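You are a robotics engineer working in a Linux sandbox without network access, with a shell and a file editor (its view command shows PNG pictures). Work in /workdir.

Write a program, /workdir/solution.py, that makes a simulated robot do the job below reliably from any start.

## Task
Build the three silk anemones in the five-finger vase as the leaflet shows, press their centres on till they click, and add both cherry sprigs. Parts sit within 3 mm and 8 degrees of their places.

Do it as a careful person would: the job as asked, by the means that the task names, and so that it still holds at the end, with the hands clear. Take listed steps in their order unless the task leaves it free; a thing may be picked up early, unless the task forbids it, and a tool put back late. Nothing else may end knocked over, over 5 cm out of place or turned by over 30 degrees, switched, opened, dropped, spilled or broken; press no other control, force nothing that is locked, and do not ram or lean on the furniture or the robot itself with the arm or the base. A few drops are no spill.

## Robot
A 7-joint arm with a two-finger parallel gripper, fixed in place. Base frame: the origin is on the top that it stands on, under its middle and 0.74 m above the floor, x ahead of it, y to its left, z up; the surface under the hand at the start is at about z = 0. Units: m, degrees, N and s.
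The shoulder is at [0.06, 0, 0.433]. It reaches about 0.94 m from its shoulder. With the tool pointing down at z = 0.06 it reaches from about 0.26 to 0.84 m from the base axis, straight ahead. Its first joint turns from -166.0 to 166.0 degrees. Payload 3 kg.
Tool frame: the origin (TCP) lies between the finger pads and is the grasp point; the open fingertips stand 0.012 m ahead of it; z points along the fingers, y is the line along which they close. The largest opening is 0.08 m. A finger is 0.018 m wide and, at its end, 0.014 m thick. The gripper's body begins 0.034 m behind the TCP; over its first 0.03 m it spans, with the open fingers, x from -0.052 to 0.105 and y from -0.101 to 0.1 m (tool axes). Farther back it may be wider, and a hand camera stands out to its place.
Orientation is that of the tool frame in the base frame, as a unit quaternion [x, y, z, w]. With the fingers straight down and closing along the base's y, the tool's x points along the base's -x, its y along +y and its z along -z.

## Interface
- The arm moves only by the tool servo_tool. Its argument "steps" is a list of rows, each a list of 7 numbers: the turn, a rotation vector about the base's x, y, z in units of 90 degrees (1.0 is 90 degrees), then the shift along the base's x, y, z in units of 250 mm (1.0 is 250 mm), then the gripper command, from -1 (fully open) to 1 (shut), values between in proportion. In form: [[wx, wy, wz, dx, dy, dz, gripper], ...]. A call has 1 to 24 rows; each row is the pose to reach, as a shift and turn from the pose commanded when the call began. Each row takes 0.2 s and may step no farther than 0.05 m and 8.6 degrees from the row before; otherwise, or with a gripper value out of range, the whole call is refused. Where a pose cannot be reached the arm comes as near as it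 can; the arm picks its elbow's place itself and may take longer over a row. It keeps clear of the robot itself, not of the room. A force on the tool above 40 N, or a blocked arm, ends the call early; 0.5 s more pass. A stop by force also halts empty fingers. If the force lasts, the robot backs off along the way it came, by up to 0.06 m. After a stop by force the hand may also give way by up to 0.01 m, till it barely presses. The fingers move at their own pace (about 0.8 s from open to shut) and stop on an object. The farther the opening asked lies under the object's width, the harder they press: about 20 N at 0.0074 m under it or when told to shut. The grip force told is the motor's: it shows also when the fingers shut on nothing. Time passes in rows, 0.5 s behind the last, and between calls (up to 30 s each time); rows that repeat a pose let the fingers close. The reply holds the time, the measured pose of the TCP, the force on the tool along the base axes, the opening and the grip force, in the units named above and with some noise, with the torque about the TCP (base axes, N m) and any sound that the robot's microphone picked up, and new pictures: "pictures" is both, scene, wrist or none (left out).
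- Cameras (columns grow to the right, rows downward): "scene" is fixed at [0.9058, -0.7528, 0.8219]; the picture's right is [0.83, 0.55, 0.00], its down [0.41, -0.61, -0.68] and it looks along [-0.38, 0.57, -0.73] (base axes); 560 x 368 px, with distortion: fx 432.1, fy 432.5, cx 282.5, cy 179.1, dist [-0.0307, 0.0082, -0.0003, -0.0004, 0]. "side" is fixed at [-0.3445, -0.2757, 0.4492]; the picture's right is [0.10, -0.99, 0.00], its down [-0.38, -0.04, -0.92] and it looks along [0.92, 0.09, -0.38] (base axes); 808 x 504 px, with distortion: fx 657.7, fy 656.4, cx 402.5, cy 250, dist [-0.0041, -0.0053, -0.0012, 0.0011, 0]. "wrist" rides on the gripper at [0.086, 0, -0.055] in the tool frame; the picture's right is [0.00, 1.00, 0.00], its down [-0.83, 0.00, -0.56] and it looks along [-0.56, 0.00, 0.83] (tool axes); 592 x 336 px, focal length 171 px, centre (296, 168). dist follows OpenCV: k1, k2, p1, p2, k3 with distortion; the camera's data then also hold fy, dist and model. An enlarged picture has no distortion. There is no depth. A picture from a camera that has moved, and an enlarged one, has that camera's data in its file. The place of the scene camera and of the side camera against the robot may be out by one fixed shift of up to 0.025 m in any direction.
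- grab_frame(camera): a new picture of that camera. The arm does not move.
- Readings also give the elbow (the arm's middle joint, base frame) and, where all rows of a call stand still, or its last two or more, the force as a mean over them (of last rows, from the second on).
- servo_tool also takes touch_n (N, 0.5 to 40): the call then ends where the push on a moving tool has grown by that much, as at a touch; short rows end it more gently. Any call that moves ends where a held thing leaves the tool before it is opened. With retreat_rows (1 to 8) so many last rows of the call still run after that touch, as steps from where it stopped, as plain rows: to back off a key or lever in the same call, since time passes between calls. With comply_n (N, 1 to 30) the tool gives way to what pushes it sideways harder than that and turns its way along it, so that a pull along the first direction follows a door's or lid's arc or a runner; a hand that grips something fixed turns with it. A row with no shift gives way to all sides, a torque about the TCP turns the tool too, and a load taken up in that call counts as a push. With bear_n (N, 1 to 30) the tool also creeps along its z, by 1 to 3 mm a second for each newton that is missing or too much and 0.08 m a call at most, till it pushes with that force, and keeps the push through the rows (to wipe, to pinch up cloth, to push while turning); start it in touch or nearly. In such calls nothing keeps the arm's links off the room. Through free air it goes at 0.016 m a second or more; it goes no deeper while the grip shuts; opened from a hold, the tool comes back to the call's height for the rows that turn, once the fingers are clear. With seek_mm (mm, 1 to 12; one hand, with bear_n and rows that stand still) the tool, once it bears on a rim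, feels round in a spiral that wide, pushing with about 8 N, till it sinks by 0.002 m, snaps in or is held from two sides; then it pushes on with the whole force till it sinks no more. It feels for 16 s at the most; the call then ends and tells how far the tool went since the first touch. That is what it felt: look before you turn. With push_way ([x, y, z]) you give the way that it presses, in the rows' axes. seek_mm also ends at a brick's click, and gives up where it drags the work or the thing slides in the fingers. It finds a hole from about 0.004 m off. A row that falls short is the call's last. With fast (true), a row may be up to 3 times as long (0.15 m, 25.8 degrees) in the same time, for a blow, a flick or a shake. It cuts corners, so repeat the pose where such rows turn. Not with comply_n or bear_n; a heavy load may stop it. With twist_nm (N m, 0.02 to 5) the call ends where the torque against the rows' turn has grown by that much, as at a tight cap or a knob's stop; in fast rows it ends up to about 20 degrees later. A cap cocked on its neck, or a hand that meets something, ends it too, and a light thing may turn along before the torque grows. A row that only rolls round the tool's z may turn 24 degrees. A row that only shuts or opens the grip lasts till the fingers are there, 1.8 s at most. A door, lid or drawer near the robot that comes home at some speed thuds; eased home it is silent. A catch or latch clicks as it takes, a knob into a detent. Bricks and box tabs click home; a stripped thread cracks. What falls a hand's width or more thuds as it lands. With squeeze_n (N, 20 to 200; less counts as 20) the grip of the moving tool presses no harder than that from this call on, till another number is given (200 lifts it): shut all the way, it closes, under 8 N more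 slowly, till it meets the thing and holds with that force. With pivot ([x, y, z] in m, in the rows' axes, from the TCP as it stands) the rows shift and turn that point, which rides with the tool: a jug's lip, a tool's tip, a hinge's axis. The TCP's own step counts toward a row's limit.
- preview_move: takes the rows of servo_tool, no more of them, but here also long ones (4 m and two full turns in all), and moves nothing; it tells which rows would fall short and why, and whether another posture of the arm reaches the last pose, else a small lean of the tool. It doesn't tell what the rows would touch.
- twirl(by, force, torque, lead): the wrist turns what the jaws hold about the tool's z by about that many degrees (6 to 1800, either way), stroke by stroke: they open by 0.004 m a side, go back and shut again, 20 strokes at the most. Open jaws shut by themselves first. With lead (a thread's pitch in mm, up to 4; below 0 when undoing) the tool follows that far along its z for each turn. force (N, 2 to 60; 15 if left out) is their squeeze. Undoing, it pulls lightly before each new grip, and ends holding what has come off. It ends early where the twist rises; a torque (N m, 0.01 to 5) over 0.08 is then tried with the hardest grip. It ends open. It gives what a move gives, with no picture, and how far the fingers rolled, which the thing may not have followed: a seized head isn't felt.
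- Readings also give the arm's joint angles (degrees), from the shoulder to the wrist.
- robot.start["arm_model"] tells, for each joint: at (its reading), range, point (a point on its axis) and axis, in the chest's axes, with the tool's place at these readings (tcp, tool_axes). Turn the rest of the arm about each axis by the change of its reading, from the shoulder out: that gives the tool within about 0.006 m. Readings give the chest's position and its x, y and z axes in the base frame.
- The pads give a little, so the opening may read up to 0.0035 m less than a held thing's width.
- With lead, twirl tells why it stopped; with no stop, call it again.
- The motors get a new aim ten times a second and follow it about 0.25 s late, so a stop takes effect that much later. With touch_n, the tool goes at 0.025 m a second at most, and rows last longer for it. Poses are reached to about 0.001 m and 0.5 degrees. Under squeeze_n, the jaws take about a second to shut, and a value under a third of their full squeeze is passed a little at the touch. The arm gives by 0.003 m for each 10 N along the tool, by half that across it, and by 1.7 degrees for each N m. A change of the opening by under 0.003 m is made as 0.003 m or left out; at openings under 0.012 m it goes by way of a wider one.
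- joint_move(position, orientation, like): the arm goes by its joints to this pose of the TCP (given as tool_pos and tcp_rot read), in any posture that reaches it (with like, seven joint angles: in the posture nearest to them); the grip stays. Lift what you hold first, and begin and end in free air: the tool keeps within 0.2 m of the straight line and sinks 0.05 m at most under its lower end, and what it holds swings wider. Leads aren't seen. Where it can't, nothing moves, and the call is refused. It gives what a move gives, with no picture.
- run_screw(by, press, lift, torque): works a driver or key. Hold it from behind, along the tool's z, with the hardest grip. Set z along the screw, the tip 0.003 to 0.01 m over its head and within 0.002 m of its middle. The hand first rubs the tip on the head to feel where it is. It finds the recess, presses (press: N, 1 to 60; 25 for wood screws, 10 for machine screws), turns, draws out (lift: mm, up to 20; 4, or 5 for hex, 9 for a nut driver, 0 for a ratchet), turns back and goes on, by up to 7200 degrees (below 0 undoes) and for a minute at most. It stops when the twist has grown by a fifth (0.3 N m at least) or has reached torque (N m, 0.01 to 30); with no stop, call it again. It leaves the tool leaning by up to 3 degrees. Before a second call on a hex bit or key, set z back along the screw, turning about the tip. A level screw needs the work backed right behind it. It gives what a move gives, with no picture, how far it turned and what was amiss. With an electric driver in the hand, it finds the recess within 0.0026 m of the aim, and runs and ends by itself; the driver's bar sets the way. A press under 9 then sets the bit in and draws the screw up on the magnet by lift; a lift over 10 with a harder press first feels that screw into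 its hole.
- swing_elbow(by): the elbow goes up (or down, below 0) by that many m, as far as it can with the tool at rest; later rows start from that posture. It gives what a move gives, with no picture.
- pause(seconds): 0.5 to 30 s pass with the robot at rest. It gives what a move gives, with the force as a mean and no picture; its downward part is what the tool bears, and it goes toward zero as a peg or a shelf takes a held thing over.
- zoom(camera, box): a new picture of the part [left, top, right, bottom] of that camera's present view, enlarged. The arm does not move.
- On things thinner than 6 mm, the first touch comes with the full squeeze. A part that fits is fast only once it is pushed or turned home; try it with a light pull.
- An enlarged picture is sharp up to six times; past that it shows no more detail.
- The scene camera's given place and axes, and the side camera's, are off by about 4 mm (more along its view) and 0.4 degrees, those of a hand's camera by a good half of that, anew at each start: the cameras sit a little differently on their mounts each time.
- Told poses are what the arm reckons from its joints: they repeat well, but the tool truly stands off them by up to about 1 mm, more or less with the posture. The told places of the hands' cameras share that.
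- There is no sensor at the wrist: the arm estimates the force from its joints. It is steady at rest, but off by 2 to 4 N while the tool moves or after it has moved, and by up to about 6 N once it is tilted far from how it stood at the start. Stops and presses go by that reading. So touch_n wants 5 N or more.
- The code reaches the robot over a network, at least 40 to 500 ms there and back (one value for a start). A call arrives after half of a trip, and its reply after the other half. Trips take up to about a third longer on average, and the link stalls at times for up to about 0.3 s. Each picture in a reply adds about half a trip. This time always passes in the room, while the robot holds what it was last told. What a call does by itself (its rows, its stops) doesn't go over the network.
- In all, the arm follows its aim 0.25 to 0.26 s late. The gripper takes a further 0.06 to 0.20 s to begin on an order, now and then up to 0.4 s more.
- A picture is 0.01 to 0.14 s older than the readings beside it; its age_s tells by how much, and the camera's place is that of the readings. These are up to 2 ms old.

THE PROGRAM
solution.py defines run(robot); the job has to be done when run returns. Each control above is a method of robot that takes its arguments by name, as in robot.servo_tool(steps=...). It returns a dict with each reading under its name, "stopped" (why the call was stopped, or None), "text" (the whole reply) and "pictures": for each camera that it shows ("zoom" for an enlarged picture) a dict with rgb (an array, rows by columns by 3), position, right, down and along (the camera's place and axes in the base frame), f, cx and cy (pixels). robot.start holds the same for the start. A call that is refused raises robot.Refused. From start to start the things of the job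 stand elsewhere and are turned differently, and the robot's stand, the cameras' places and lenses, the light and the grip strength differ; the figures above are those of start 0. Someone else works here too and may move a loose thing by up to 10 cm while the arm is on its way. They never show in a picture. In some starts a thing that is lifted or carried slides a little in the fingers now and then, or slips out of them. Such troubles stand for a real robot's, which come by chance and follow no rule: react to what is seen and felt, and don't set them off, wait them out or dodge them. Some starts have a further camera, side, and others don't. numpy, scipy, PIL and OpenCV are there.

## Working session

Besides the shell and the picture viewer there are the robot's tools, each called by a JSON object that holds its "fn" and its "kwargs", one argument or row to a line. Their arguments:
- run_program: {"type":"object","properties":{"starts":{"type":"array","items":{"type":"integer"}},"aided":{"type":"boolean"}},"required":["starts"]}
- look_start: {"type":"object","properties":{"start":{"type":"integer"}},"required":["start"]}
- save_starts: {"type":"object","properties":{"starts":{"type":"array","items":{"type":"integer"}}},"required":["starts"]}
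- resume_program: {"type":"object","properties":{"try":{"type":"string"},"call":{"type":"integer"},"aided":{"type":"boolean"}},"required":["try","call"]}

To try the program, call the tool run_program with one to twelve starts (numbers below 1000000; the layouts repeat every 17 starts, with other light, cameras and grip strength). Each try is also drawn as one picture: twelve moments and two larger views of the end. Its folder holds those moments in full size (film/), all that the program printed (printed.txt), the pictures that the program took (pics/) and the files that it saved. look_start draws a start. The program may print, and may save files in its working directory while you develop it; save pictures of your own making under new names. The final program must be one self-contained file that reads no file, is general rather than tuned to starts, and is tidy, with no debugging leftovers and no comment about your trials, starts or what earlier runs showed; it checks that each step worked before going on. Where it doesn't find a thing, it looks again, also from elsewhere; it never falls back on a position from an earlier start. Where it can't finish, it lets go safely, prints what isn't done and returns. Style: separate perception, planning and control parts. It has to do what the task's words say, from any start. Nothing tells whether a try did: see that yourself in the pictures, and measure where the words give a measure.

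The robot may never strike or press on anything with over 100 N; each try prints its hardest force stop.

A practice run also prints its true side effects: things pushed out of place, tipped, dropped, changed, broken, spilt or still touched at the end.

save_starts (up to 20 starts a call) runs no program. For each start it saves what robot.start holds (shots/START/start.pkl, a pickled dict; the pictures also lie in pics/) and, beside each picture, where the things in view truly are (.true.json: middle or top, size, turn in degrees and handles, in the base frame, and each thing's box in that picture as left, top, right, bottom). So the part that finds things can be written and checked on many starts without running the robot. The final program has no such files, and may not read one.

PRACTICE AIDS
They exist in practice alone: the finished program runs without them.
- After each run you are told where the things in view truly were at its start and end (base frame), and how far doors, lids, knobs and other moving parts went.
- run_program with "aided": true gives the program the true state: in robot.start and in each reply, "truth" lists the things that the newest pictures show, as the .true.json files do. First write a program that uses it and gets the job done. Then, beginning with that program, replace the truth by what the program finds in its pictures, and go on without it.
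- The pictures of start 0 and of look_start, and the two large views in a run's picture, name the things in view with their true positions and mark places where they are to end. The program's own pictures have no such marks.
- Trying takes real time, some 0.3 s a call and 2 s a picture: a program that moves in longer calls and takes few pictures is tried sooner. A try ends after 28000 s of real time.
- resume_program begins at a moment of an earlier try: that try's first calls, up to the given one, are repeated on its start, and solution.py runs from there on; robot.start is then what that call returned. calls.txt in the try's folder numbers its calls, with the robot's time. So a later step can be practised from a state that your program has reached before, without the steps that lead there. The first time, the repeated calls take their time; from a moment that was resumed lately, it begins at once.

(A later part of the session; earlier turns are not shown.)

View /workdir/runs/082_start1003/film.png

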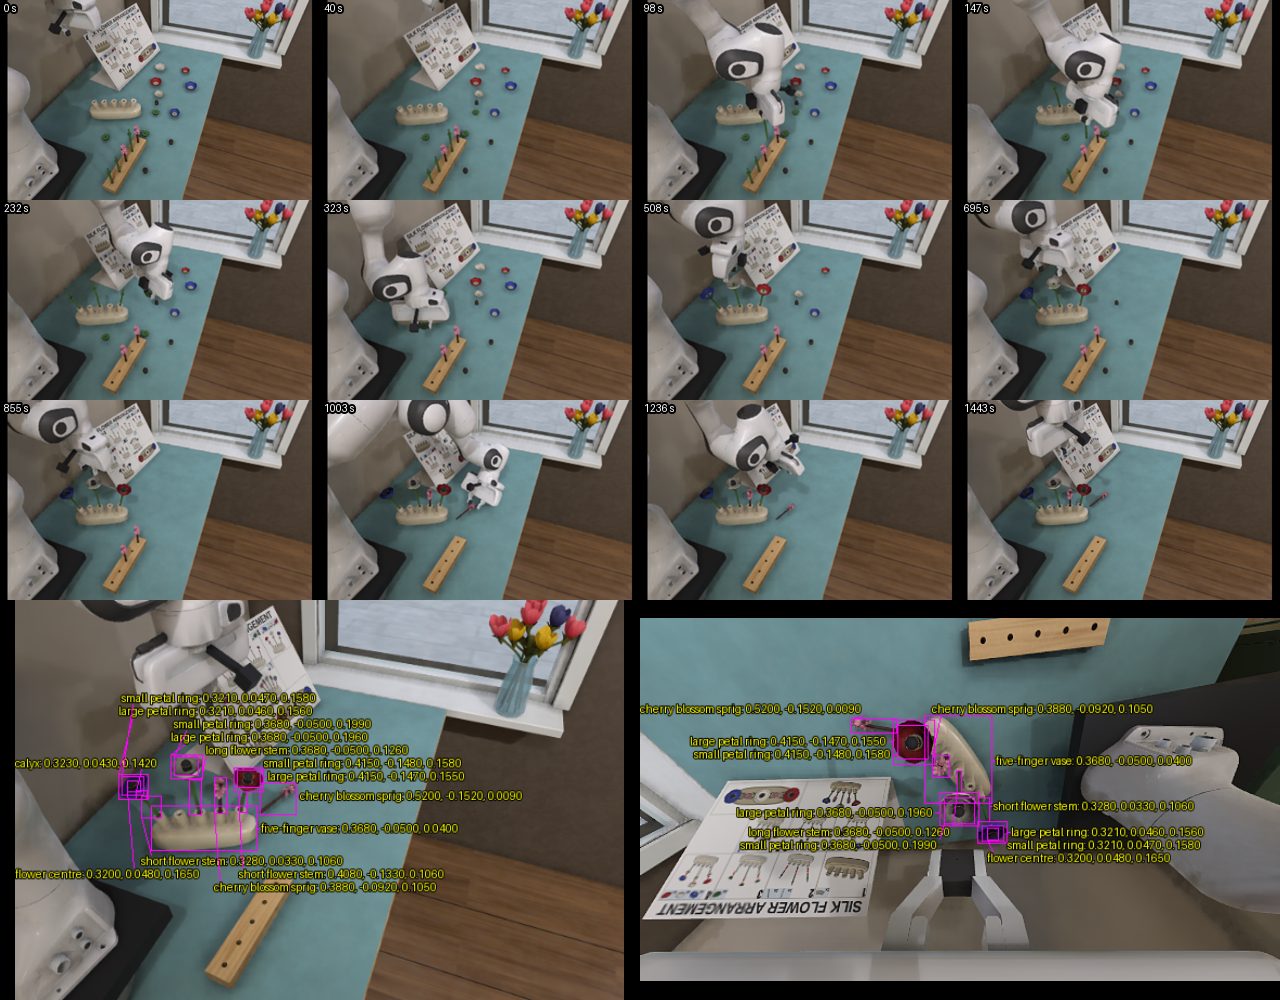

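View /workdir/runs/082_start1006/film.png

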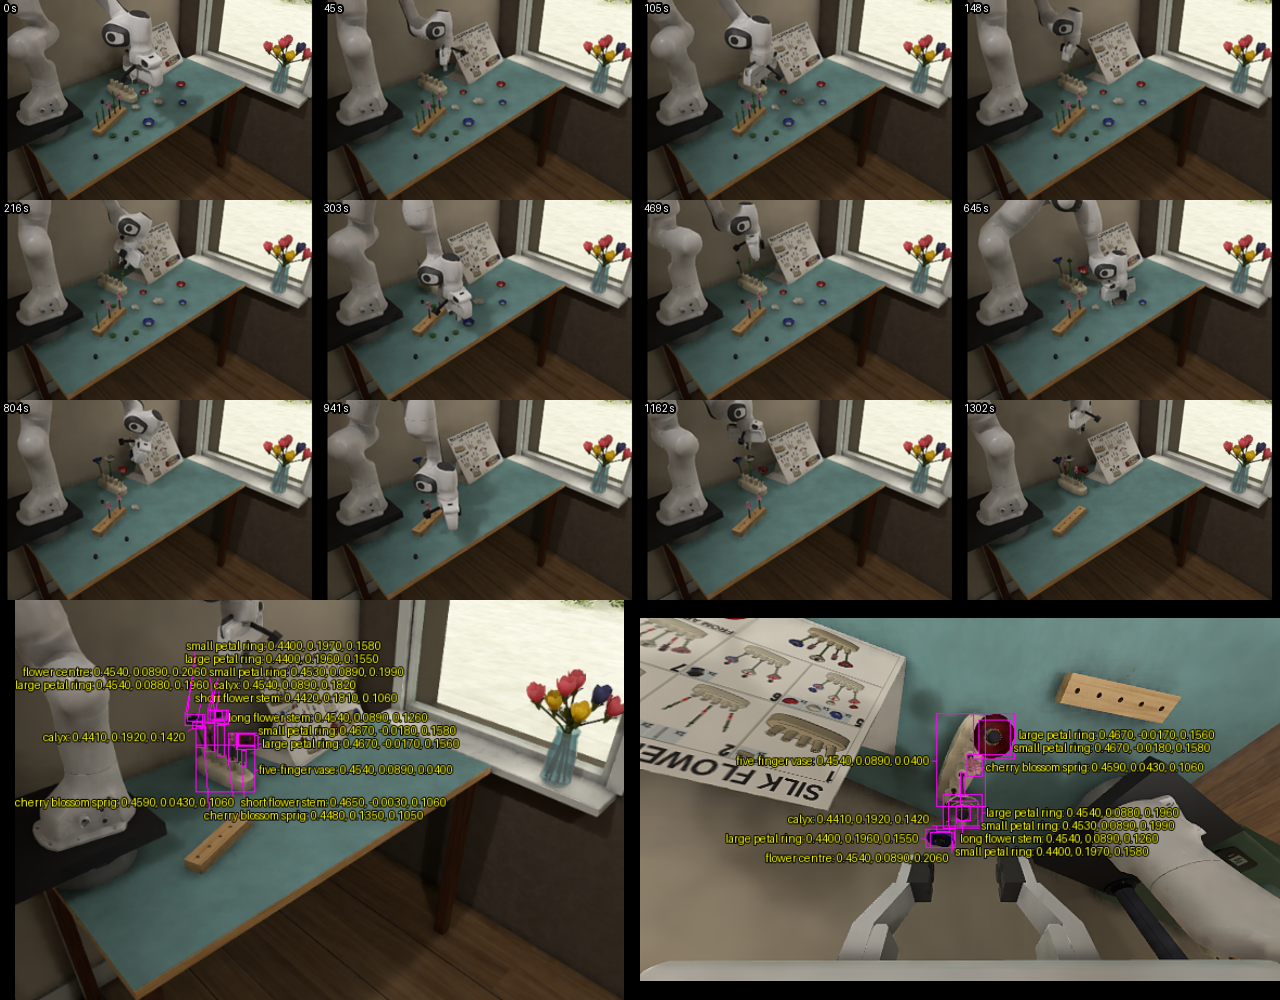

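View /workdir/runs/082_start1011/film.png

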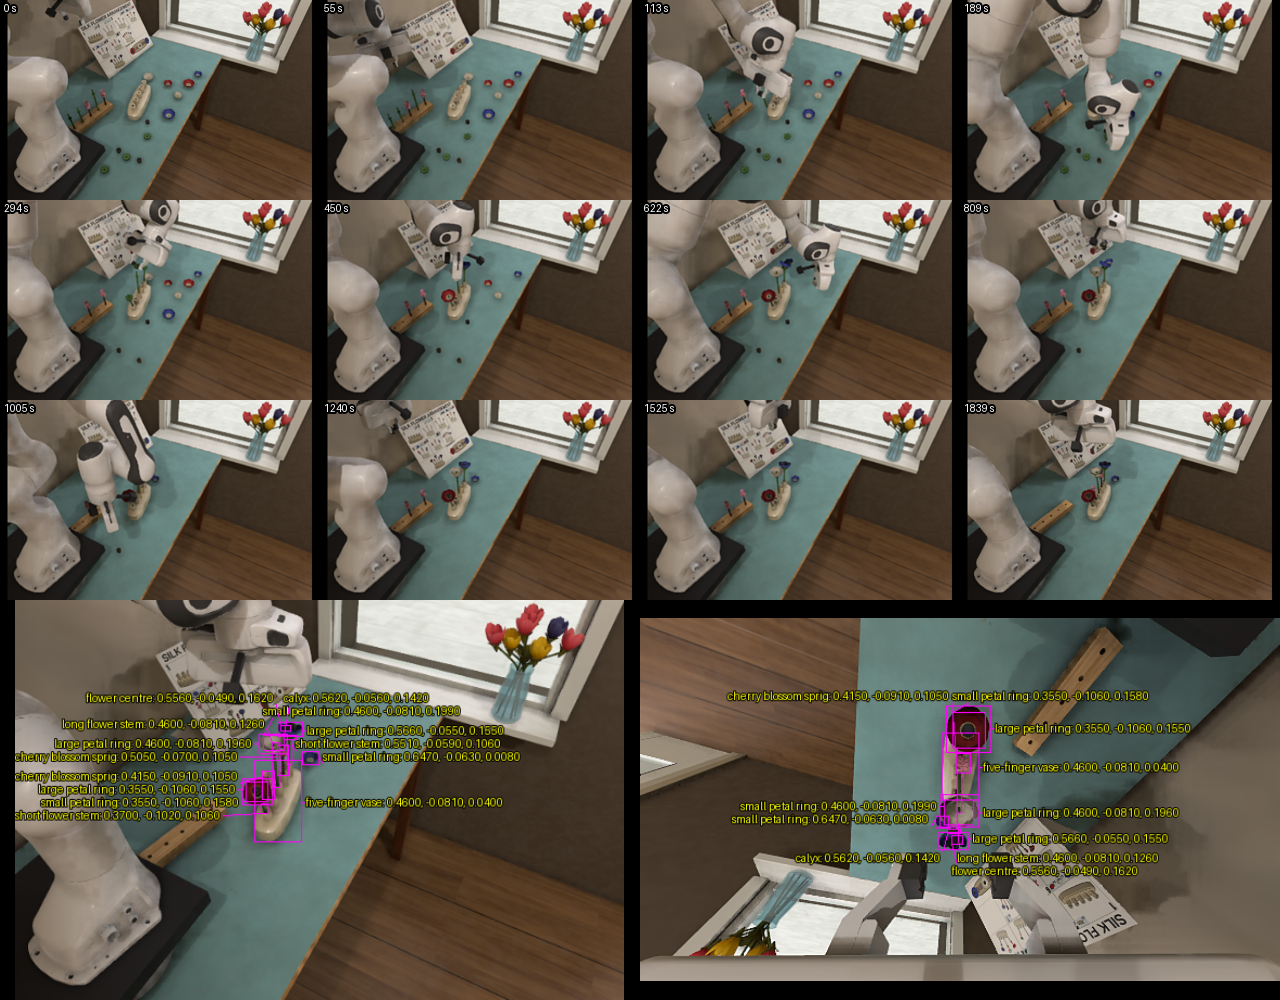

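```bash
cd /workdir; cat dev/src/30_kinematics.py
```

```text
# ======================================================================================
# Planning: the arm's kinematics and its shape
# ======================================================================================

def spins(axis, angles):
    """Rotations about one axis by many angles."""
    x, y, z = axis
    k = np.array([[0, -z, y], [z, 0, -x], [-y, x, 0]])
    angles = np.asarray(angles)[..., None, None]
    return np.eye(3) + np.sin(angles) * k + (1 - np.cos(angles)) * (k @ k)


def apply(rotations, vectors):
    return (rotations @ np.asarray(vectors)[..., None])[..., 0]


def swing(axis, start, end):
    """Angle about the axis that turns start towards end."""
    start, end = (v - np.multiply.outer(v @ axis, axis) for v in (start, end))
    return np.arctan2(np.cross(start, end) @ axis, np.sum(start * end, -1))


def swings_to_dot(axis, vector, other, value):
    """Both angles about the axis after which vector . other is the value; NaN if none."""
    fixed = (vector @ axis) * (other @ axis)
    size = np.linalg.norm(np.cross(vector, axis), axis=-1) * np.linalg.norm(np.cross(other, axis), axis=-1)
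    ratio = (value - fixed) / np.maximum(size, 1e-12)
    spread = np.where(np.abs(ratio) <= 1, np.arccos(np.clip(ratio, -1, 1)), np.nan)
    middle = swing(axis, vector, other)
    return middle + spread, middle - spread


class Kinematics:
    """Forward and inverse kinematics from the arm's own description; angles in radians."""

    SQUARE = np.radians([0.0, 0.0, 0.0, 90.0, 0.0, 90.0, 0.0])   # upper arm up, forearm level
    ROLLS = np.radians(np.arange(-204.0, 119.0, 4.0))
    # Spheres round the links in the square posture: link, middle from the shoulder, radius.
    SPHERES = np.array([
        (0, 0.0, 0.0, -0.305, 0.074), (0, 0.0, 0.0, -0.27, 0.078), (0, 0.0, 0.0, -0.235, 0.078),
        (0, -0.07, 0.0, -0.29, 0.085), (0, 0.0, 0.0, -0.195, 0.075),
        (0, 0.0, 0.0, -0.15, 0.07), (1, 0.0, -0.02, -0.08, 0.064), (1, 0.0, -0.03, 0.0, 0.063),
        (1, 0.0, -0.075, 0.0, 0.06), (2, 0.0, 0.03, 0.0, 0.063), (2, 0.0, 0.075, 0.0, 0.06),
        (2, 0.0, 0.02, 0.08, 0.064), (2, 0.0, 0.0, 0.16, 0.062),
        (3, 0.0, 0.0, 0.23, 0.065), (3, 0.083, 0.06, 0.316, 0.062), (4, 0.083, -0.06, 0.316, 0.062),
        (4, 0.17, 0.0, 0.398, 0.065), (5, 0.24, 0.0, 0.398, 0.06), (5, 0.3, 0.05, 0.398, 0.05),
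        (5, 0.35, 0.08, 0.398, 0.04), (5, 0.4, 0.085, 0.398, 0.04), (5, 0.4665, 0.078, 0.398, 0.056),
        (5, 0.4665, 0.035, 0.398, 0.056), (6, 0.4665, -0.005, 0.398, 0.056),
        (6, 0.51, -0.005, 0.398, 0.056), (6, 0.5545, 0.0, 0.435, 0.05), (6, 0.5545, 0.0, 0.385, 0.05)])
    TRUNK, FOREARM = slice(0, 13), slice(18, None)

    def __init__(self, start):
        model = start["arm_model"]
        chest = Pose(np.array(start["chest position"]), np.array(start["chest axes"]).T)
        self.limits = np.radians(model["range"])
        self.rest = np.radians(model["at"])
        self.points = chest.to_base(model["point"])
        self.axes = unit(np.array(model["axis"]) @ chest.R.T)
        self.tool = Pose(chest.to_base(model["tcp"]), chest.R @ np.array(model["tool_axes"]).T)
        R, t = self.links(self.SQUARE)
        self.tool = Pose(R[7] @ self.tool.p + t[7], R[7] @ self.tool.R)
        self.points, self.axes = apply(R[:7], self.points) + t[:7], apply(R[:7], self.axes)
        self.rest = self.SQUARE
        self.shoulder, self.elbow, self.wrist = self.points[[1, 3, 5]]

    def links(self, q):
        """Turn and shift of the base and of each link."""
        q = np.asarray(q)
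        R, t = [np.broadcast_to(np.eye(3), q.shape[:-1] + (3, 3))], [np.zeros(q.shape[:-1] + (3,))]
        for i in range(7):
            step = spins(self.axes[i], q[..., i] - self.rest[i])
            t.append(t[-1] + apply(R[-1], self.points[i] - step @ self.points[i]))
            R.append(R[-1] @ step)
        return np.stack(R, -3), np.stack(t, -2)

    def forward(self, q):
        R, t = self.links(q)
        return Pose(R[..., 7, :, :] @ self.tool.p + t[..., 7, :], R[..., 7, :, :] @ self.tool.R)

    def spheres(self, q):
        R, t = self.links(q)
        link = self.SPHERES[:, 0].astype(int)
        return apply(R[..., link, :, :], self.shoulder + self.SPHERES[:, 1:4]) + t[..., link, :]

    def inverse(self, pose, margin=np.radians(1.5), rolls=ROLLS):
        """The postures that reach the pose, one row each, sampled over the last joint."""
        a, shoulder, wrist = self.axes, self.shoulder, self.wrist
        whole = pose.R @ self.tool.R.T
        undo = spins(a[6], -rolls)
        R = whole @ undo
        centre = pose.p + (self.points[6] + undo @ (wrist - self.points[6]) - self.tool.p) @ whole.T
        upper, fore = shoulder - self.elbow, wrist - self.elbow
        span = np.sum((centre - shoulder) ** 2, -1)
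        bends = swings_to_dot(a[3], fore, upper, (upper @ upper + fore @ fore - span) / 2)
        seen = apply(np.swapaxes(R, -1, -2), shoulder - centre)
        found = []
        for q4 in bends:
            R4 = spins(a[3], q4)
            held = self.elbow + np.swapaxes(R4, -1, -2) @ upper - wrist
            for q6 in swings_to_dot(a[5], seen, a[4], held @ a[4]):
                R6 = spins(a[5], q6)
                q5 = swing(a[4], apply(R6, seen), held)
                R123 = R @ np.swapaxes(R4 @ spins(a[4], q5) @ R6, -1, -2)
                arm = R123 @ a[2]
                for q2 in swings_to_dot(a[1], a[2], a[0], arm @ a[0]):
                    R2 = spins(a[1], q2)
                    q1 = swing(a[0], R2 @ a[2], arm)
                    rest = np.swapaxes(spins(a[0], q1) @ R2, -1, -2) @ R123
                    q3 = swing(a[2], a[1], rest @ a[1])
                    found.append(np.stack([q1, q2, q3, q4, q5, q6, rolls], -1))
        q = np.concatenate(found) + self.SQUARE
        middle = self.limits.mean(1)
        q = (q - middle + np.pi) % (2 * np.pi) - np.pi + middle
        return q[np.all((q > self.limits[:, 0] + margin) & (q < self.limits[:, 1] - margin), 1)]

    def strain(self, q):
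        """Low for an upright, untwisted posture that is far from the joints' ends."""
        room = np.minimum(q - self.limits[:, 0], self.limits[:, 1] - q)
        tight = np.maximum(0, 1 - room / np.radians(10)) ** 2
        stretched = np.maximum(0, 1 - (q[..., 3] - np.radians(27)) / np.radians(25)) ** 2
        lean = np.sin(q[..., 1]) * np.sin(q[..., 2])
        return 0.25 * q[..., 2] ** 2 + 6 * lean ** 2 + 0.6 * q[..., 4] ** 2 + tight.sum(-1) + stretched


def hand_boxes(opening):
    """The hand as boxes in the tool frame: low corner and high corner. The first two are the pads."""
    y = opening / 2
    fingers = [((-0.009, y, -0.009), (0.009, y + 0.015, 0.012)),
               ((-0.0105, y, -0.02), (0.0105, y + 0.023, -0.005)),
               ((-0.0105, y, -0.036), (0.0105, y + 0.027, -0.018))]
    boxes = []
    for low, high in fingers:
        boxes += [(low, high), ((low[0], -high[1], low[2]), (high[0], -low[1], high[2]))]
    return np.array(boxes + [
        ((-0.021, -0.102, -0.125), (0.021, 0.104, -0.034)), ((-0.031, -0.05, -0.11), (0.031, 0.05, -0.06)),
        ((-0.053, -0.03, -0.082), (-0.02, 0.03, -0.044)), ((0.074, -0.014, -0.085), (0.107, 0.014, -0.046)),
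        ((0.02, -0.007, -0.102), (0.08, 0.007, -0.068)), ((-0.044, -0.044, -0.17), (0.044, 0.044, -0.106)),
        ((0.0, -0.086, -0.152), (0.075, 0.0, -0.106))])


CORNERS = np.array([(i, j, k) for i in (0, 1) for j in (0, 1) for k in (0, 1)])


def box_gaps(boxes, points):
    """Distance from each point to the nearest of the boxes."""
    best = np.full(points.shape[:-1], np.inf, np.float32)
    coordinates = np.moveaxis(points, -1, 0).astype(np.float32, order="C")
    for box in boxes.astype(np.float32):
        np.minimum(best, sum((x - np.clip(x, low, high)) ** 2 for x, low, high in zip(coordinates, *box)), out=best)
    return np.sqrt(best)


@dataclass
class Load:
    """A held part, in tool axes."""
    kind: Kind
    held: Spot

    @cached_property
    def points(self):
        return np.vstack([circle(self.held.at(height), self.held.axis, radius, 12)
                          for height, radius in self.kind.outline])

    def gaps(self, points):
        height = (points - self.held.foot) @ self.held.axis
        out = np.linalg.norm(points - self.held.at(height), axis=-1)
        return np.min([np.hypot(np.maximum(out - max(a, b), 0), height - np.clip(height, low, high))
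                       for (low, a), (high, b) in zip(self.kind.outline, self.kind.outline[1:])], 0)


STAND = ((-0.24, -0.131, 0.065), (0.148, 0.22, 0.1))   # the plate that carries the arm, as a box


def robot_stand():
    """The plate that carries the arm and the round foot under it, as spheres."""
    low, high = np.array(STAND) + [[0.006], [-0.006]]
    length, width, thickness = np.diag(high - low)
    sides = [sheet(corner, edge, thickness, 0.012) for corner, edge in
             ((low, length), (low, width), (low + width, length), (low + length, width))]
    top = sheet(low + 0.012, length * 0.935, width * 0.93, 0.024)
    foot = np.vstack([circle(UP * height, UP, 0.094, 40) for height in (0.008, 0.03, 0.052)])
    mast = segment([-0.19, 0.17, 0.1], [-0.19, 0.17, 0.9], 0.04)
    return np.vstack([balls(np.vstack(sides), 0.007), balls(top, 0.018), balls(foot, 0.018), balls(mast, 0.04)])


class Space:
    """Obstacles (spheres, walls, the table top and the arm's stand) and the gaps that the robot keeps from them."""

    ARM_MARGIN = 0.012       # extra room for the links, as the arm picks its elbow's place itself
    OWN_MARGIN = 0.03        # the arm stops by itself when it comes this near its own trunk
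    REACH = 0.87             # on the table, from under the shoulder
    TABLE_CREDIT = 0.004     # the table's height is known better than the places of things

    def __init__(self, kinematics, spheres, walls=(), table=None):
        self.kin, self.walls, self.table = kinematics, list(walls), table
        self.spheres = np.vstack([robot_stand(), np.reshape(spheres, (-1, 4))])

    def _near(self, points, reach):
        points = points.reshape(-1, 3)
        centres = self.spheres[:, :3]
        inside = np.all((centres > points.min(0) - reach) & (centres < points.max(0) + reach), 1)
        return self.spheres[inside]

    def hand_gap(self, poses, opening, load=None, low_pads=False):
        """Least gap of the hand and its load for each of many poses."""
        boxes = hand_boxes(opening)
        own = np.vstack([*boxes[:, CORNERS, np.arange(3)]] + ([load.points] if load else []))
        bounds = np.array([(own.min(0), own.max(0))])
        corners = poses.p[:, None] + own @ np.swapaxes(poses.R, 1, 2)
        gap = corners[..., 2].min(1) + self.TABLE_CREDIT
        if low_pads:    # they may go right down to the table
            gap = np.where(gap > self.TABLE_CREDIT - 0.001, corners[:, 16:, 2].min(1) + self.TABLE_CREDIT, 0.0)
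        for point, normal in self.walls:
            gap = np.minimum(gap, ((corners - point) @ normal).min(1))
        for at in range(0, len(gap), 32):
            some = slice(at, at + 32)
            near = self._near(corners[some], 0.06)
            if len(near):
                local = (near[:, :3] - poses.p[some, None]) @ poses.R[some]
                gaps = box_gaps(bounds, local) - near[:, 3]
                close = gaps < 0.05
                exact = np.minimum(box_gaps(boxes, local[close]), load.gaps(local[close]) if load else np.inf)
                gaps[close] = exact - np.broadcast_to(near[:, 3], close.shape)[close]
                gap[some] = np.minimum(gap[some], gaps.min(1))
        return np.minimum(gap, 0.05)

    def arm_gap(self, q, opening=0.08):
        """Least gap of the links from the room, and of the hand and forearm from the trunk."""
        kin = self.kin
        centres, radii = kin.spheres(q), kin.SPHERES[:, 4]
        trunk, moving = centres[:, kin.TRUNK], centres[:, kin.TRUNK.stop:]
        sizes = radii[kin.TRUNK.stop:] + self.ARM_MARGIN
        gap = (moving[..., 2] - sizes).min(1)
        for point, normal in self.walls:
            gap = np.minimum(gap, ((moving - point) @ normal - sizes).min(1))
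        near = self._near(moving, 0.13)
        if len(near):
            apart = (cdist(moving.reshape(-1, 3), near[:, :3]) - near[:, 3]).min(1)
            gap = np.minimum(gap, (apart.reshape(len(q), -1) - sizes).min(1))
        apart = np.linalg.norm(centres[:, kin.FOREARM, None] - trunk[:, None], axis=-1)
        gap = np.minimum(gap, (apart - radii[kin.FOREARM, None] - radii[kin.TRUNK]).min((1, 2)) - self.OWN_MARGIN)
        tool = kin.forward(q)
        own = box_gaps(hand_boxes(opening), (trunk - tool.p[:, None]) @ tool.R) - radii[kin.TRUNK]
        return np.minimum(np.minimum(gap, own.min(1) - 0.8 * self.OWN_MARGIN), 0.05)

    def gap(self, q, opening, load=None):
        return np.minimum(self.arm_gap(q, opening), self.hand_gap(self.kin.forward(q), opening, load))

    def sight_gap(self, eyes, target):
        """How far the line from each eye to its target, or to the one target, passes from the obstacles."""
        near = self._near(np.vstack([eyes, target]), 0.04)
        if not len(near):
            return np.full(len(eyes), 0.05)
        way, rel = eyes - target, near[:, None, :3] - target
        share = np.clip(np.sum(rel * way, -1) / np.sum(way * way, 1), 0, 1)
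        return (np.linalg.norm(rel - share[..., None] * way, axis=-1) - near[:, 3:]).min(0)

    def hazard(self, points):
        """How likely a part that drops from each point is to leave the table or the arm's reach, or to hit a thing."""
        scatter = 0.025 + 0.2 * np.maximum(points[..., 2], 0)
        apart = cKDTree(self.spheres[:, :2]).query(points[..., :2])[0]
        spare = self.REACH - np.linalg.norm((points - self.kin.shoulder)[..., :2], axis=-1)
        room = np.maximum(np.minimum(self.table.room(points), spare), 0)
        return np.exp(-room / scatter) + 0.25 * np.exp(-apart / scatter)

    def posture(self, poses, opening, near, need=0.003):
        """The best posture at the first pose from which the arm can follow the others: (cost, q)."""
        kin = self.kin
        q = kin.inverse(poses[0])
        if not len(q):
            return None
        cost = kin.strain(q) + 0.03 * np.sum((q - near) ** 2, 1)
        best = np.argsort(cost)[:24]
        q, cost = q[best], cost[best]
        gap = self.arm_gap(q, opening)
        for pose in poses[1:]:
            later = kin.inverse(pose)
            if not len(later):
                return None
            apart = np.abs(q[:, None] - later)
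            apart[..., [0, 2]] *= np.clip(np.abs(q[:, None, 1:2]) * 2, 0.3, 1)
            apart = apart.max(2)
            travel = apart.min(1)
            # Where the joints have far to go, the arm may as well swing its elbow the other way.
            likely = apart <= np.maximum(np.minimum(2.5 * travel - 0.3, 0.8), travel)[:, None]
            gaps = np.full(len(later), np.inf)
            gaps[likely.any(0)] = self.arm_gap(later[likely.any(0)], opening)
            gap = np.minimum(gap, np.where(likely, gaps, np.inf).min(1))
            cost = (cost + 0.5 * kin.strain(later[apart.argmin(1)])
                    + np.where(travel < 0.45, (np.maximum(travel - 0.22, 0) / 0.1) ** 2, np.inf))
        cost = np.where(gap >= need, cost + np.maximum(0, 1 - gap / 0.025) ** 2, np.inf)
        return (cost.min(), q[cost.argmin()]) if np.isfinite(cost.min()) else None


class PathPlanner:
    """A short way through joint space between two postures that keeps a margin from things."""

    LEVERS = np.array([0.7, 0.7, 0.4, 0.5, 0.3, 0.35, 0.12])   # the most that a radian moves the hand

    def __init__(self, space, opening, load, start, goal, margin):
        self.space, self.kin, self.opening, self.load, self.margin = space, space.kin, opening, load, margin
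        self.ends, self.limits = np.array([start, goal]), (self.kin.limits + [0.05, -0.05]).T
        self.end_poses, self.end_gaps = self.kin.forward(self.ends), space.gap(self.ends, opening, load)

    def _clear(self, q):
        """Near an end that stands closer to things than the margin, that much gap will do."""
        tool, ends = self.kin.forward(q), self.end_poses
        apart = (np.linalg.norm(tool.p[:, None] - ends.p, axis=-1)
                 + 0.1 * np.linalg.norm(tool.R[:, None] - ends.R, axis=(2, 3)))
        need = np.minimum(self.margin, (self.end_gaps + 5 * self.margin * apart).min(1) - 0.002)
        return self.space.gap(q, self.opening, self.load) >= need

    def _steps(self, a, b):
        return np.linspace(a, b, int(np.abs(b - a) @ self.LEVERS / 0.015) + 3)

    def _free(self, a, b):
        q = self._steps(a, b)
        return self._clear(q[2::6]).all() and self._clear(q).all()

    def _nearest(self, pose, q):
        """The posture at the pose that is most like this one, in a list; empty if there is none."""
        options = self.kin.inverse(pose, np.radians(2.5))
        return list(options[np.argsort(np.sum((options - q) ** 2, 1) + 0.3 * self.kin.strain(options))[:1]])

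    def _lifted(self, q):
        pose = self.kin.forward(q)
        out = unit((pose.p - self.kin.shoulder) * [1, 1, 0])
        reach = (pose.p - self.kin.shoulder) @ out
        upright = frame_about(-pose.R[:, 2]).T @ pose.R
        found = []
        for height in (0.05, 0.1, 0.16, 0.23, 0.32):
            ease = out * np.clip(np.clip(reach, 0.38, 0.65) - reach, -height, height)
            for option in (pose.shifted(UP * height), pose.shifted(-pose.R[:, 2] * height),
                           pose.shifted(UP * height + ease), Pose(pose.p + UP * height + ease, upright)):
                found += self._nearest(option, q) if option.p[2] < 0.56 else []
        return found

    def _lengths(self, nodes):
        places = self.kin.forward(nodes).p
        return (np.linalg.norm((nodes[:, None] - nodes) * [1, 1, 0.6, 0.8, 0.5, 0.6, 0.3], axis=-1)
                + 4 * np.linalg.norm(places[:, None] - places, axis=-1) + 0.25)

    def _shortest(self, between):
        """The shortest free way from end to end over any of these postures."""
        between = np.reshape(between, (-1, 7))
        nodes = np.vstack([self.ends, between[self._clear(between)]]) if len(between) else self.ends
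        length, checked = self._lengths(nodes), set()
        for _ in range(120):
            cost, before = dijkstra(length, indices=0, return_predecessors=True)
            if not np.isfinite(cost[1]):
                return None
            way = [1]
            while way[0] != 0:
                way.insert(0, before[way[0]])
            for i, j in zip(way, way[1:]):
                if (i, j) not in checked and not self._free(nodes[i], nodes[j]):
                    length[i, j] = length[j, i] = 0
                    break
                checked.add((i, j))
            else:
                return list(nodes[way])
        return None

    def _grow(self, tree, target, most):
        """Grow a tree (a list of ways from its root) towards a posture; the new way, if any."""
        way = min(tree, key=lambda way: np.abs(way[-1] - target) @ self.LEVERS)
        q = self._steps(way[-1], target)[1:most]
        count = np.append(self._clear(q), False).argmin()
        if count:
            tree.append(way + [q[count - 1]])
        return tree[-1] if count else None

    def _explored(self):
        """A way found by growing random trees from both ends, then straightened."""
        random, trees = np.random.default_rng(0), [[[q]] for q in self.ends]
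        for round_ in range(500):
            side = round_ % 2
            middle = self.ends[0] + random.random() * (self.ends[1] - self.ends[0])
            target = middle + random.normal([0, -0.3, 0, -0.3, 0, 0.3, 0], [0.5, 0.4, 0.3, 0.4, 0.3, 0.5, 0.9])
            here = self._grow(trees[side], np.clip(target, *self.limits), 12)
            there = here and self._grow(trees[1 - side], here[-1], None)
            if there and np.allclose(there[-1], here[-1]):
                way = there + here[-2::-1] if side else here + there[-2::-1]
                return self._straightened(way, random)
        return None

    def _straightened(self, way, random):
        for _ in range(80):
            i, j = np.sort(random.integers(0, len(way) - 1, 2))
            a, b = (way[k] + random.random() * (way[k + 1] - way[k]) for k in (i, j))
            if j > i and self._free(a, b):
                way = way[:i + 1] + [a, b] + way[j + 1:]
        kept = [0]
        while kept[-1] < len(way) - 1:
            kept.append(next((j for j in range(len(way) - 1, kept[-1] + 1, -1)
                              if self._free(way[kept[-1]], way[j])), kept[-1] + 1))
        return [way[k] for k in kept]

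    def _hops(self, a, b):
        """Split a straight joint move till the tool stays near its straight line."""
        p = self.kin.forward(np.linspace(a, b, 9)).p
        bulge = np.linalg.norm(p - np.linspace(p[0], p[-1], 9), axis=1).max()
        if bulge < 4 * self.margin and p[:, 2].min() > min(p[0, 2], p[-1, 2]) - 0.025 and np.abs(b - a).max() < 2.4:
            return [b]
        return self._hops(a, (a + b) / 2) + self._hops((a + b) / 2, b)

    def _way(self, trail):
        """The postures to pass through; the trail shows the way out of a corner."""
        way = self._shortest([])
        if way is not None:
            return way
        lifted = [q for end in self.ends for q in self._lifted(end) if self._free(end, q)]
        aside = [end + np.eye(7)[0] * swing for end in self.ends for swing in (-0.7, -0.35, 0.35, 0.7)]
        return (self._shortest(lifted)
                or self._shortest(lifted + aside + [q for side in aside for q in self._lifted(side)[2::4]])
                or self._shortest(lifted + trail[-25:])
                or self._explored())

    def plan(self, trail):
        """The postures to go to one by one, the goal last; None if there is no way."""
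        way = self._way(trail)
        return way and [q for a, b in zip(way, way[1:]) for q in self._hops(a, b)]


class CarryPlanner(PathPlanner):
    """A way on which a load comes to little harm if it drops: low, over free table and in short, slow hops."""

    HOP = 0.04

    def _places(self, q):
        tool = self.kin.forward(q)
        return tool.p + tool.R @ self.load.held.foot

    def _lengths(self, nodes):
        places = self._places(np.linspace(nodes[:, None], nodes, 7))
        runs = np.linalg.norm(np.diff(places, axis=0), axis=-1)
        return super()._lengths(nodes) + 60 * np.sum(runs * self.space.hazard((places[1:] + places[:-1]) / 2), 0)

    def _sheltered(self):
        """Postures beside the straight way, most of them nearer to the table's middle."""
        table, ends, found = self.space.table, self._places(self.ends), []
        low, high = np.sort(ends[:, 2])
        for share in (0.0, 0.25, 0.5, 0.75, 1.0):
            q, place = (pair[0] + share * (pair[1] - pair[0]) for pair in (self.ends, ends))
            R, inward = self.kin.forward(q).R, -np.sign(table.local(place)[1]) * table.across
            for aside, height in product((-0.07, 0.0, 0.08, 0.16), (low, (low + high) / 2, high + 0.01, high + 0.1)):
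                target = place * [1, 1, 0] + inward * aside + UP * height
                found += self._nearest(Pose(target - R @ self.load.held.foot, R), q)
        return found

    def _way(self, trail):
        way = super()._way(trail)
        if way is None or np.linalg.norm(np.subtract(*self._places(self.ends))) < 2 * self.HOP:
            return way
        way, random = self._shortest(way[1:-1] + self._sheltered()) or way, np.random.default_rng(0)
        for _ in range(4):
            q = np.concatenate([np.linspace(a, b, 10) for a, b in zip(way, way[1:])])
            hazard = self.space.hazard(self._places(q))
            if hazard.max() < hazard[[0, -1]].max() + 0.15:
                break
            beside = q[random.choice(len(q), 80, p=hazard / hazard.sum())] + random.normal(0, 0.12, (80, 7))
            way = self._shortest(way[1:-1] + list(np.clip(beside, *self.limits))) or way
        return way

    def _hops(self, a, b):
        run = np.linalg.norm(np.diff(self._places(np.linspace(a, b, 9)), axis=0), axis=1).sum()
        q = np.linspace(a, b, int(run / self.HOP) + 2)
        return [hop for a, b in zip(q, q[1:]) for hop in PathPlanner._hops(self, a, b)]


def find_way(space, opening, load, start, goal, trail):
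    for margin in (0.022, 0.008):
        way = (CarryPlanner if load else PathPlanner)(space, opening, load, start, goal, margin).plan(trail)
        if way:
            return way
    return None
```

```bash
cd /workdir; cat dev/src/34_plans.py
```

```text
# ======================================================================================
# Planning: views, grasps and placings
# ======================================================================================

YAWS = np.radians(np.arange(0.0, 360.0, 10.0))
HOVER = 0.045
FINE_DEPTHS = np.linspace(0.0, 0.0013, 4)


@dataclass
class Plan:
    """A pose in free air with its posture, and the pose that the hand goes on to from there."""
    cost: float
    q: np.ndarray
    ready: Pose
    work: Pose
    opening: float


@dataclass
class Grasp:
    """The tool's rotations that take a part, and where it will lie in tool axes: for all of them or for each."""
    held: Spot
    turns: np.ndarray
    opening: float = 0.0     # where it takes more than is usual for the part


def pose_holding(held, target, near):
    """The tool's pose that puts a spot given in tool axes on the target, turned least from near."""
    axis = near @ held.axis
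    R = turn(unit(np.cross(axis, target.axis)) * np.radians(angle_between(axis, target.axis))) @ near
    return Pose(target.foot - R @ held.foot, R)


def up_in_tool(pitch):
    return UP @ tool_rotation(0.0, pitch)


def pitch_of(held):
    """The tool's pitch at which the held part stands upright."""
    return np.degrees(np.arctan2(-held.axis[0], -held.axis[2]))


def pad_stretch(pitch, height):
    """The two ends of the pads' stretch that lies this high over their lowest corner, in tool axes."""
    pad = sheet(np.array([-0.009, 0, -0.009]), [0.018, 0, 0], [0, 0, 0.021], 0.0005)
    above = pad @ up_in_tool(pitch)
    stretch = pad[np.abs(above - above.min() - height) < 0.0004]
    return stretch[[stretch[:, 0].argmin(), stretch[:, 0].argmax()]]


def grasps_of(part):
    """The ways to take a part that stands upright, lies on its side or is upside down."""
    kind, spot = part.kind, part.spot
    if spot.axis[2] > 0.5:
        return [Grasp(Spot(-up_in_tool(pitch) * (kind.hold + 0.012 * np.cos(np.radians(pitch))
                                                 + 0.009 * abs(np.sin(np.radians(pitch)))), up_in_tool(pitch)),
                      tool_rotation(YAWS, pitch, spot.axis))
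                for pitch in (0, -10, 10, -20, 20, -30, -40, -44, -48) + (30, 40, 50, 57, -55, -65) * (kind in RODS)]
    if spot.axis[2] < -0.999:
        ways = [(pitch, tool_rotation(YAWS, pitch)) for pitch in (-45, -35, 0)]
    else:
        yaw = np.arctan2(spot.axis[1], spot.axis[0])
        ways = [(pitch, tool_rotation([yaw + side], pitch))
                for pitch in (-45, -48, -51, -38, -30, -15, 0, 20) for side in (0, np.pi)]
    height = np.clip(spot.at(kind.waist)[2] - 0.001, 0.002, 0.009)
    return [Grasp(Spot(pad_stretch(pitch, height).mean(0) - spot.axis @ turns[0] * kind.waist, spot.axis @ turns[0]),
                  turns) for pitch, turns in ways]


def edge_grasps_of(part):
    """Ways to take a small part with the very edges of the pads."""
    kind, found = part.kind, []
    height = np.clip(part.spot.at(kind.waist)[2] - 0.002, 0.002, 0.005)
    for beyond, pitch in product((-0.002, 0.12 * kind.radius, 0.25 * kind.radius), (0, -20, 20, -35, -48, -54, 27)):
        ends, turns = pad_stretch(pitch, height), tool_rotation(YAWS, pitch)
        axes = part.spot.axis @ turns
        found += [Grasp(Spot(end + unit(end - other) * beyond - axes * kind.waist, axes), turns)
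                  for end, other in (ends, ends[::-1])]
    return found


def skewed_grasps_of(rod, spheres):
    """Ways to take a lying rod anywhere along it; also askew, where the shutting jaws have room to swing it round."""
    kind, spot, found, own = rod.kind, rod.spot, [], rod.spheres()[::3]
    yaws = np.arctan2(spot.axis[1], spot.axis[0]) + np.array([0, np.pi])

    def room(grip, angle):
        points = grip + (own[:, :3] - grip) @ turn(UP * angle).T
        return (cdist(points, spheres[:, :3]) - spheres[:, 3] - own[:, 3:]).min()
    need = min(room(spot.foot, 0.0), 0.004) - 0.001
    for skew, along in product(np.radians([0, 20, -20, 40, -40, 60, -60]),
                               (*np.linspace(kind.waist, 0.01, 5), kind.height - 0.01)):
        grip, radius = spot.at(along), kind.radius_at(along + np.linspace(-0.03, 0.03, 13)).max()
        opening = 2 * (radius / np.cos(skew) + 0.012 * abs(np.tan(skew))) + 0.012
        if opening < 0.08 and all(room(grip, skew * share) > need for share in (0.33, 0.66, 1)):
            for pitch in (0, -20, 20, -35, -48):
                middle = pad_stretch(pitch, np.clip(grip[2] - 0.001, 0.002, 0.009)).mean(0)
                turns = tool_rotation(yaws + skew, pitch)
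                found.append(Grasp(Spot(middle - spot.axis @ turns * along, spot.axis @ turns), turns, opening))
    return found


def makeshift_grasps_of(part, spheres):
    """Ways to take a part that are only good for moving it on the table."""
    if part.kind not in RODS:
        return edge_grasps_of(part)
    return skewed_grasps_of(part, spheres) if part.spot.axis[2] <= 0.5 else []


def once_gripped(kind, held):
    """Where the part lies in tool axes after the jaws have shut on it."""
    if kind not in RODS or abs(held.axis[1]) < 0.2:
        return held
    along, axis = -held.foot[1] / held.axis[1], unit(held.axis * [1, 0, 1])
    return Spot(held.at(along) - axis * along, axis)


def release_pitch(kind, held):
    """The tool's pitch for leaving a part on the table: a rod lying, the rest so that they end upright."""
    pitch = pitch_of(held)
    if kind in RODS:
        return np.clip(pitch - np.copysign(90, pitch), -45, 25)
    return 45 if pitch > 55 else np.clip(pitch, -45, 25)


def lowest_height(up):
    """The tool's height at which the hand is just clear of the table; up is given in tool axes."""
    return 0.002 - (hand_boxes(0.0)[:, CORNERS, np.arange(3)] @ up).min()


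def open_width(kind):
    return min(0.08, max(0.024, kind.widths[1] + 0.012))


def least_depth(kind):
    """How far the part's foot has to be under its entry before it may be let go."""
    return 0.011 if kind in RODS else 0.0025 if kind in (SMALL_RING, CENTRE) else 0.005


def repeats(turns, failed):
    """How many of the failed rotations each of these is like; endless for one that has failed twice."""
    traces = np.einsum("aij,bij->ab", turns, np.reshape(failed, (-1, 3, 3)))
    return np.where((traces > 2.96).sum(1) < 2, (traces > 2.4).sum(1), np.inf)


def crowding(gap, roomy):
    return np.maximum(0, 1 - gap / roomy) ** 2


class Planner:
    """Chooses among the ways to hold the hand: in reach, clear of things, with a free view."""

    def __init__(self, kinematics, mount):
        self.kin, self.mount = kinematics, mount

    def _best(self, space, ready, work, costs, opening, near):
        best = None
        for i in np.argsort(costs):
            if not np.isfinite(costs[i]) or (best and costs[i] >= best.cost - 0.05):
                break
            poses = [Pose(pose.p[i], pose.R[i]) for pose in (ready, work) if pose]
            posture = space.posture(poses, opening, near)
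            if posture and (best is None or costs[i] + posture[0] < best.cost):
                best = Plan(costs[i] + posture[0], posture[1], poses[0], poses[-1], opening)
        return best

    def _sight(self, space, poses, target):
        return space.sight_gap(poses.p + poses.R @ self.mount.p, target)

    def overhead(self, space, under, target, outward, near, opening, load):
        """The camera high over a place, or as near it as the arm reaches well, aimed at the target
        with the picture's long side along outward."""
        rel = (under - self.kin.shoulder) * [1, 1, 0]
        aside = rel - outward * (rel @ outward)
        rel = aside + outward * max(rel @ outward, np.sqrt(max(0.3 ** 2 - aside @ aside, 0)))
        under = self.kin.shoulder * [1, 1, 0] + unit(rel) * min(np.linalg.norm(rel), 0.6)
        yaw = np.arctan2(outward[1], outward[0]) + np.radians([90, -90, 90, -90])
        eyes = under + np.outer([0.47, 0.47, 0.52, 0.52], UP)
        sight = target - eyes
        R = tool_rotation(yaw, np.degrees(np.arctan2(np.sum(sight * heading(yaw), 1), -sight[:, 2])) - 20)
        poses = Pose(eyes - R @ self.mount.p, R)
        costs = np.where(space.hand_gap(poses, opening, load) > 0.02, 0.0, np.inf)
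        return self._best(space, poses, None, costs, opening, near)

    def view(self, space, target, distance, yaws, slants, near, opening, load, costs):
        """A pose that shows the target from one of these yaws, each at its cost, and slants (degrees from upright)."""
        aheads = (35, 25, 45)     # of the line of sight, against the tool's axis
        yaw, slant, ahead = (a.ravel() for a in np.meshgrid(yaws, slants, aheads, indexing="ij"))
        R = tool_rotation(yaw, slant - ahead)
        eyes = target + distance * (UP * np.cos(np.radians(slant))[:, None]
                                    - heading(yaw) * np.sin(np.radians(slant))[:, None])
        poses = Pose(eyes - R @ self.mount.p, R)
        sight = np.array([space.sight_gap(eye[None], eye + 0.8 * (target - eye))[0] for eye in eyes])
        costs = (np.repeat(costs, len(slants) * len(aheads)) + 2 * crowding(sight, 0.02)
                 + 0.01 * (np.abs(slant - slants[0]) + np.abs(ahead - aheads[0])))
        free = (space.hand_gap(poses, opening, load) > 0.02) & (sight > 0)
        return self._best(space, poses, None, np.where(free, costs, np.inf), opening, near)

    def grasp(self, space, part, grasp, near, failed=()):
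        """The hand over the part and round it; the space holds everything but the part."""
        kind, spot, R = part.kind, part.spot, grasp.turns
        work = Pose(spot.foot - apply(R, grasp.held.foot), R)
        back = np.broadcast_to(spot.axis, work.p.shape) if part.sunk else unit(UP - R[:, :, 2])
        ready, opening = work.shifted(back * HOVER), max(open_width(kind), grasp.opening)
        gaps = np.min([space.hand_gap(work.shifted(back * HOVER * share), opening, low_pads=True)
                       for share in (0, 0.5, 1)], 0)
        seen = spot.at(0.05 if kind is SPRIG else kind.height - 0.006) + UP * 0.004
        costs = 3 * crowding(gaps, 0.02) + 2 * repeats(R, failed) + sum(
            2 * crowding(self._sight(space, poses, seen), 0.012) for poses in (ready, work))
        return self._best(space, ready, work, np.where(gaps > 0.003, costs, np.inf), opening, near)

    def _waiting(self, kind, held):
        """Where the entry lies in tool axes while the part waits, so that the camera looks down on it
        past the part."""
        eye = self.mount.p - held.foot
        height = eye @ held.axis
        out = np.linalg.norm(eye - height * held.axis)
        wait = max(0.018 if kind in RODS else 0.025, 0.75 * out - height)
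        aside = 0.0
        for above, radius in ((0, 0.008),) if kind in RODS else kind.outline:
            share = (above + wait) / (height + wait)
            if share < 0.8:
                aside = max(aside, (radius + 0.007 - out * share) / (1 - share))
        return held.foot - held.axis * wait + unit(eye - height * held.axis) * aside, wait

    def placing(self, space, kind, held, entry, depths, near, failed, squeeze):
        """The held part near an entry (a pin's tip or a tube's mouth), and as deep as it may go.

        Depths are those of its foot under the entry: the least at which it may be let go, and where
        it sits home. The opened fingers may come closer to things than they should by squeeze.
        """
        R = frame_about(entry.axis) @ turn(YAWS[:, None] * UP) @ frame_about(held.axis).T
        level, (waiting, wait) = Pose(entry.foot - R @ held.foot, R), self._waiting(kind, held)
        ready, width, load = Pose(entry.foot - R @ waiting, R), open_width(kind), Load(kind, held)

        def gaps_at(deep, opening):
            return space.hand_gap(level.shifted(-entry.axis * deep), opening)
        gaps = np.min([space.hand_gap(poses, width, load) for poses in (ready, level.shifted(entry.axis * wait))]
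                      + [gaps_at(deep, width) + squeeze for deep in (-wait / 2, depths[0])], 0)
        depth, goes = np.full(len(YAWS), -1.0), gaps > 0.001
        for deep, opening, room in ([(deep, np.mean(kind.widths), 0.001) for deep in depths[0] + FINE_DEPTHS]
                                    + [(deep, width, 0.005) for deep in np.linspace(*depths, 5)[1:]]):
            goes &= gaps_at(deep, opening) > room
            depth[goes] = deep
        sight = np.minimum(*(self._sight(space, ready, target)
                             for target in (entry.at(0.004), ready.p + R @ held.foot)))
        costs = (3 * crowding(gaps, 0.015) + (depths[1] - depth) * 20 + 3 * crowding(sight, 0.008) + 8 * (sight < 0.002)
                 + crowding(self._sight(space, level, entry.at(0.004)), 0.008) + 3 * repeats(R, failed))
        work = level.shifted(-entry.axis * depth[:, None])
        return self._best(space, ready, work, np.where(depth > 0, costs, np.inf), width, near)

    def pressing(self, space, top, near):
        """The shut fingertips over a top, and on it."""
        for pitch in (0, -10, 10, -20, -30):
            R = tool_rotation(YAWS, pitch, top.axis)
            work = Pose(top.at(-0.009) + R[:, :, 2] * -0.021, R)
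            ready = work.shifted(top.axis * 0.04)
            gaps = np.minimum(space.hand_gap(ready, 0.0), space.hand_gap(work, 0.0))
            costs = 3 * crowding(gaps, 0.015) + 3 * crowding(self._sight(space, ready, top.at(0.004)), 0.008)
            plan = self._best(space, ready, work, np.where(gaps > 0.002, costs, np.inf), 0.0, near)
            if plan:
                return plan
        return None

    def _regrasp_cost(self, space, kind, spot, near):
        """How hard it will be to take a part, once it has toppled from this spot, from the side of its top."""
        part = Part(kind, "", resting(kind, spot.at(kind.height / 2), unit(spot.axis * [1, 1, 0])))
        plan = self.grasp(space, part, min(grasps_of(part), key=lambda grasp: abs(pitch_of(grasp.held) - 42)), near)
        return min(plan.cost, 12) if plan else 12

    def setting_down(self, space, table, kind, held, near):
        """The held part over a free place well inside the table, and as low there as the hand goes."""
        pitch, here = release_pitch(kind, held), self.kin.forward(near).p
        up, load = up_in_tool(pitch), Load(kind, held)
        height = max(0.001 - (load.points @ up).min(), lowest_height(up))
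        topples = kind in RODS or held.axis @ up < 0.5
        places = table.grid(0.06 if topples else 0.03).points().reshape(-1, 3)
        reach = np.linalg.norm((places - self.kin.shoulder)[:, :2], axis=1)
        free = (cdist(places, space.spheres[:, :3]) - space.spheres[:, 3]).min(1)
        order = np.argsort(4 * crowding(free, 0.13) + 6 * crowding(table.room(places), 0.22)
                           + ((reach - 0.52) / 0.2) ** 2 + np.linalg.norm(places - here, axis=1))
        R, plans = tool_rotation(YAWS[::1 + topples], pitch), []
        for place in places[order[:12]]:
            work = Pose(np.tile(place + UP * height, (len(R), 1)), R)
            gaps = space.hand_gap(work.shifted(UP * 0.015), open_width(kind), load)
            costs = np.where(gaps > 0.012, crowding(gaps, 0.02), np.inf)
            for i in np.flatnonzero(np.isfinite(costs) & topples):
                costs[i] += 2 * self._regrasp_cost(space, kind, held.in_base(Pose(work.p[i], R[i])), near)
            plan = self._best(space, work.shifted(UP * HOVER), work, costs, open_width(kind), near)
            if plan and (not topples or plan.cost < 5):
                return plan
            plans += [plan] if plan else []
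        return min(plans, key=lambda plan: plan.cost, default=None)
```

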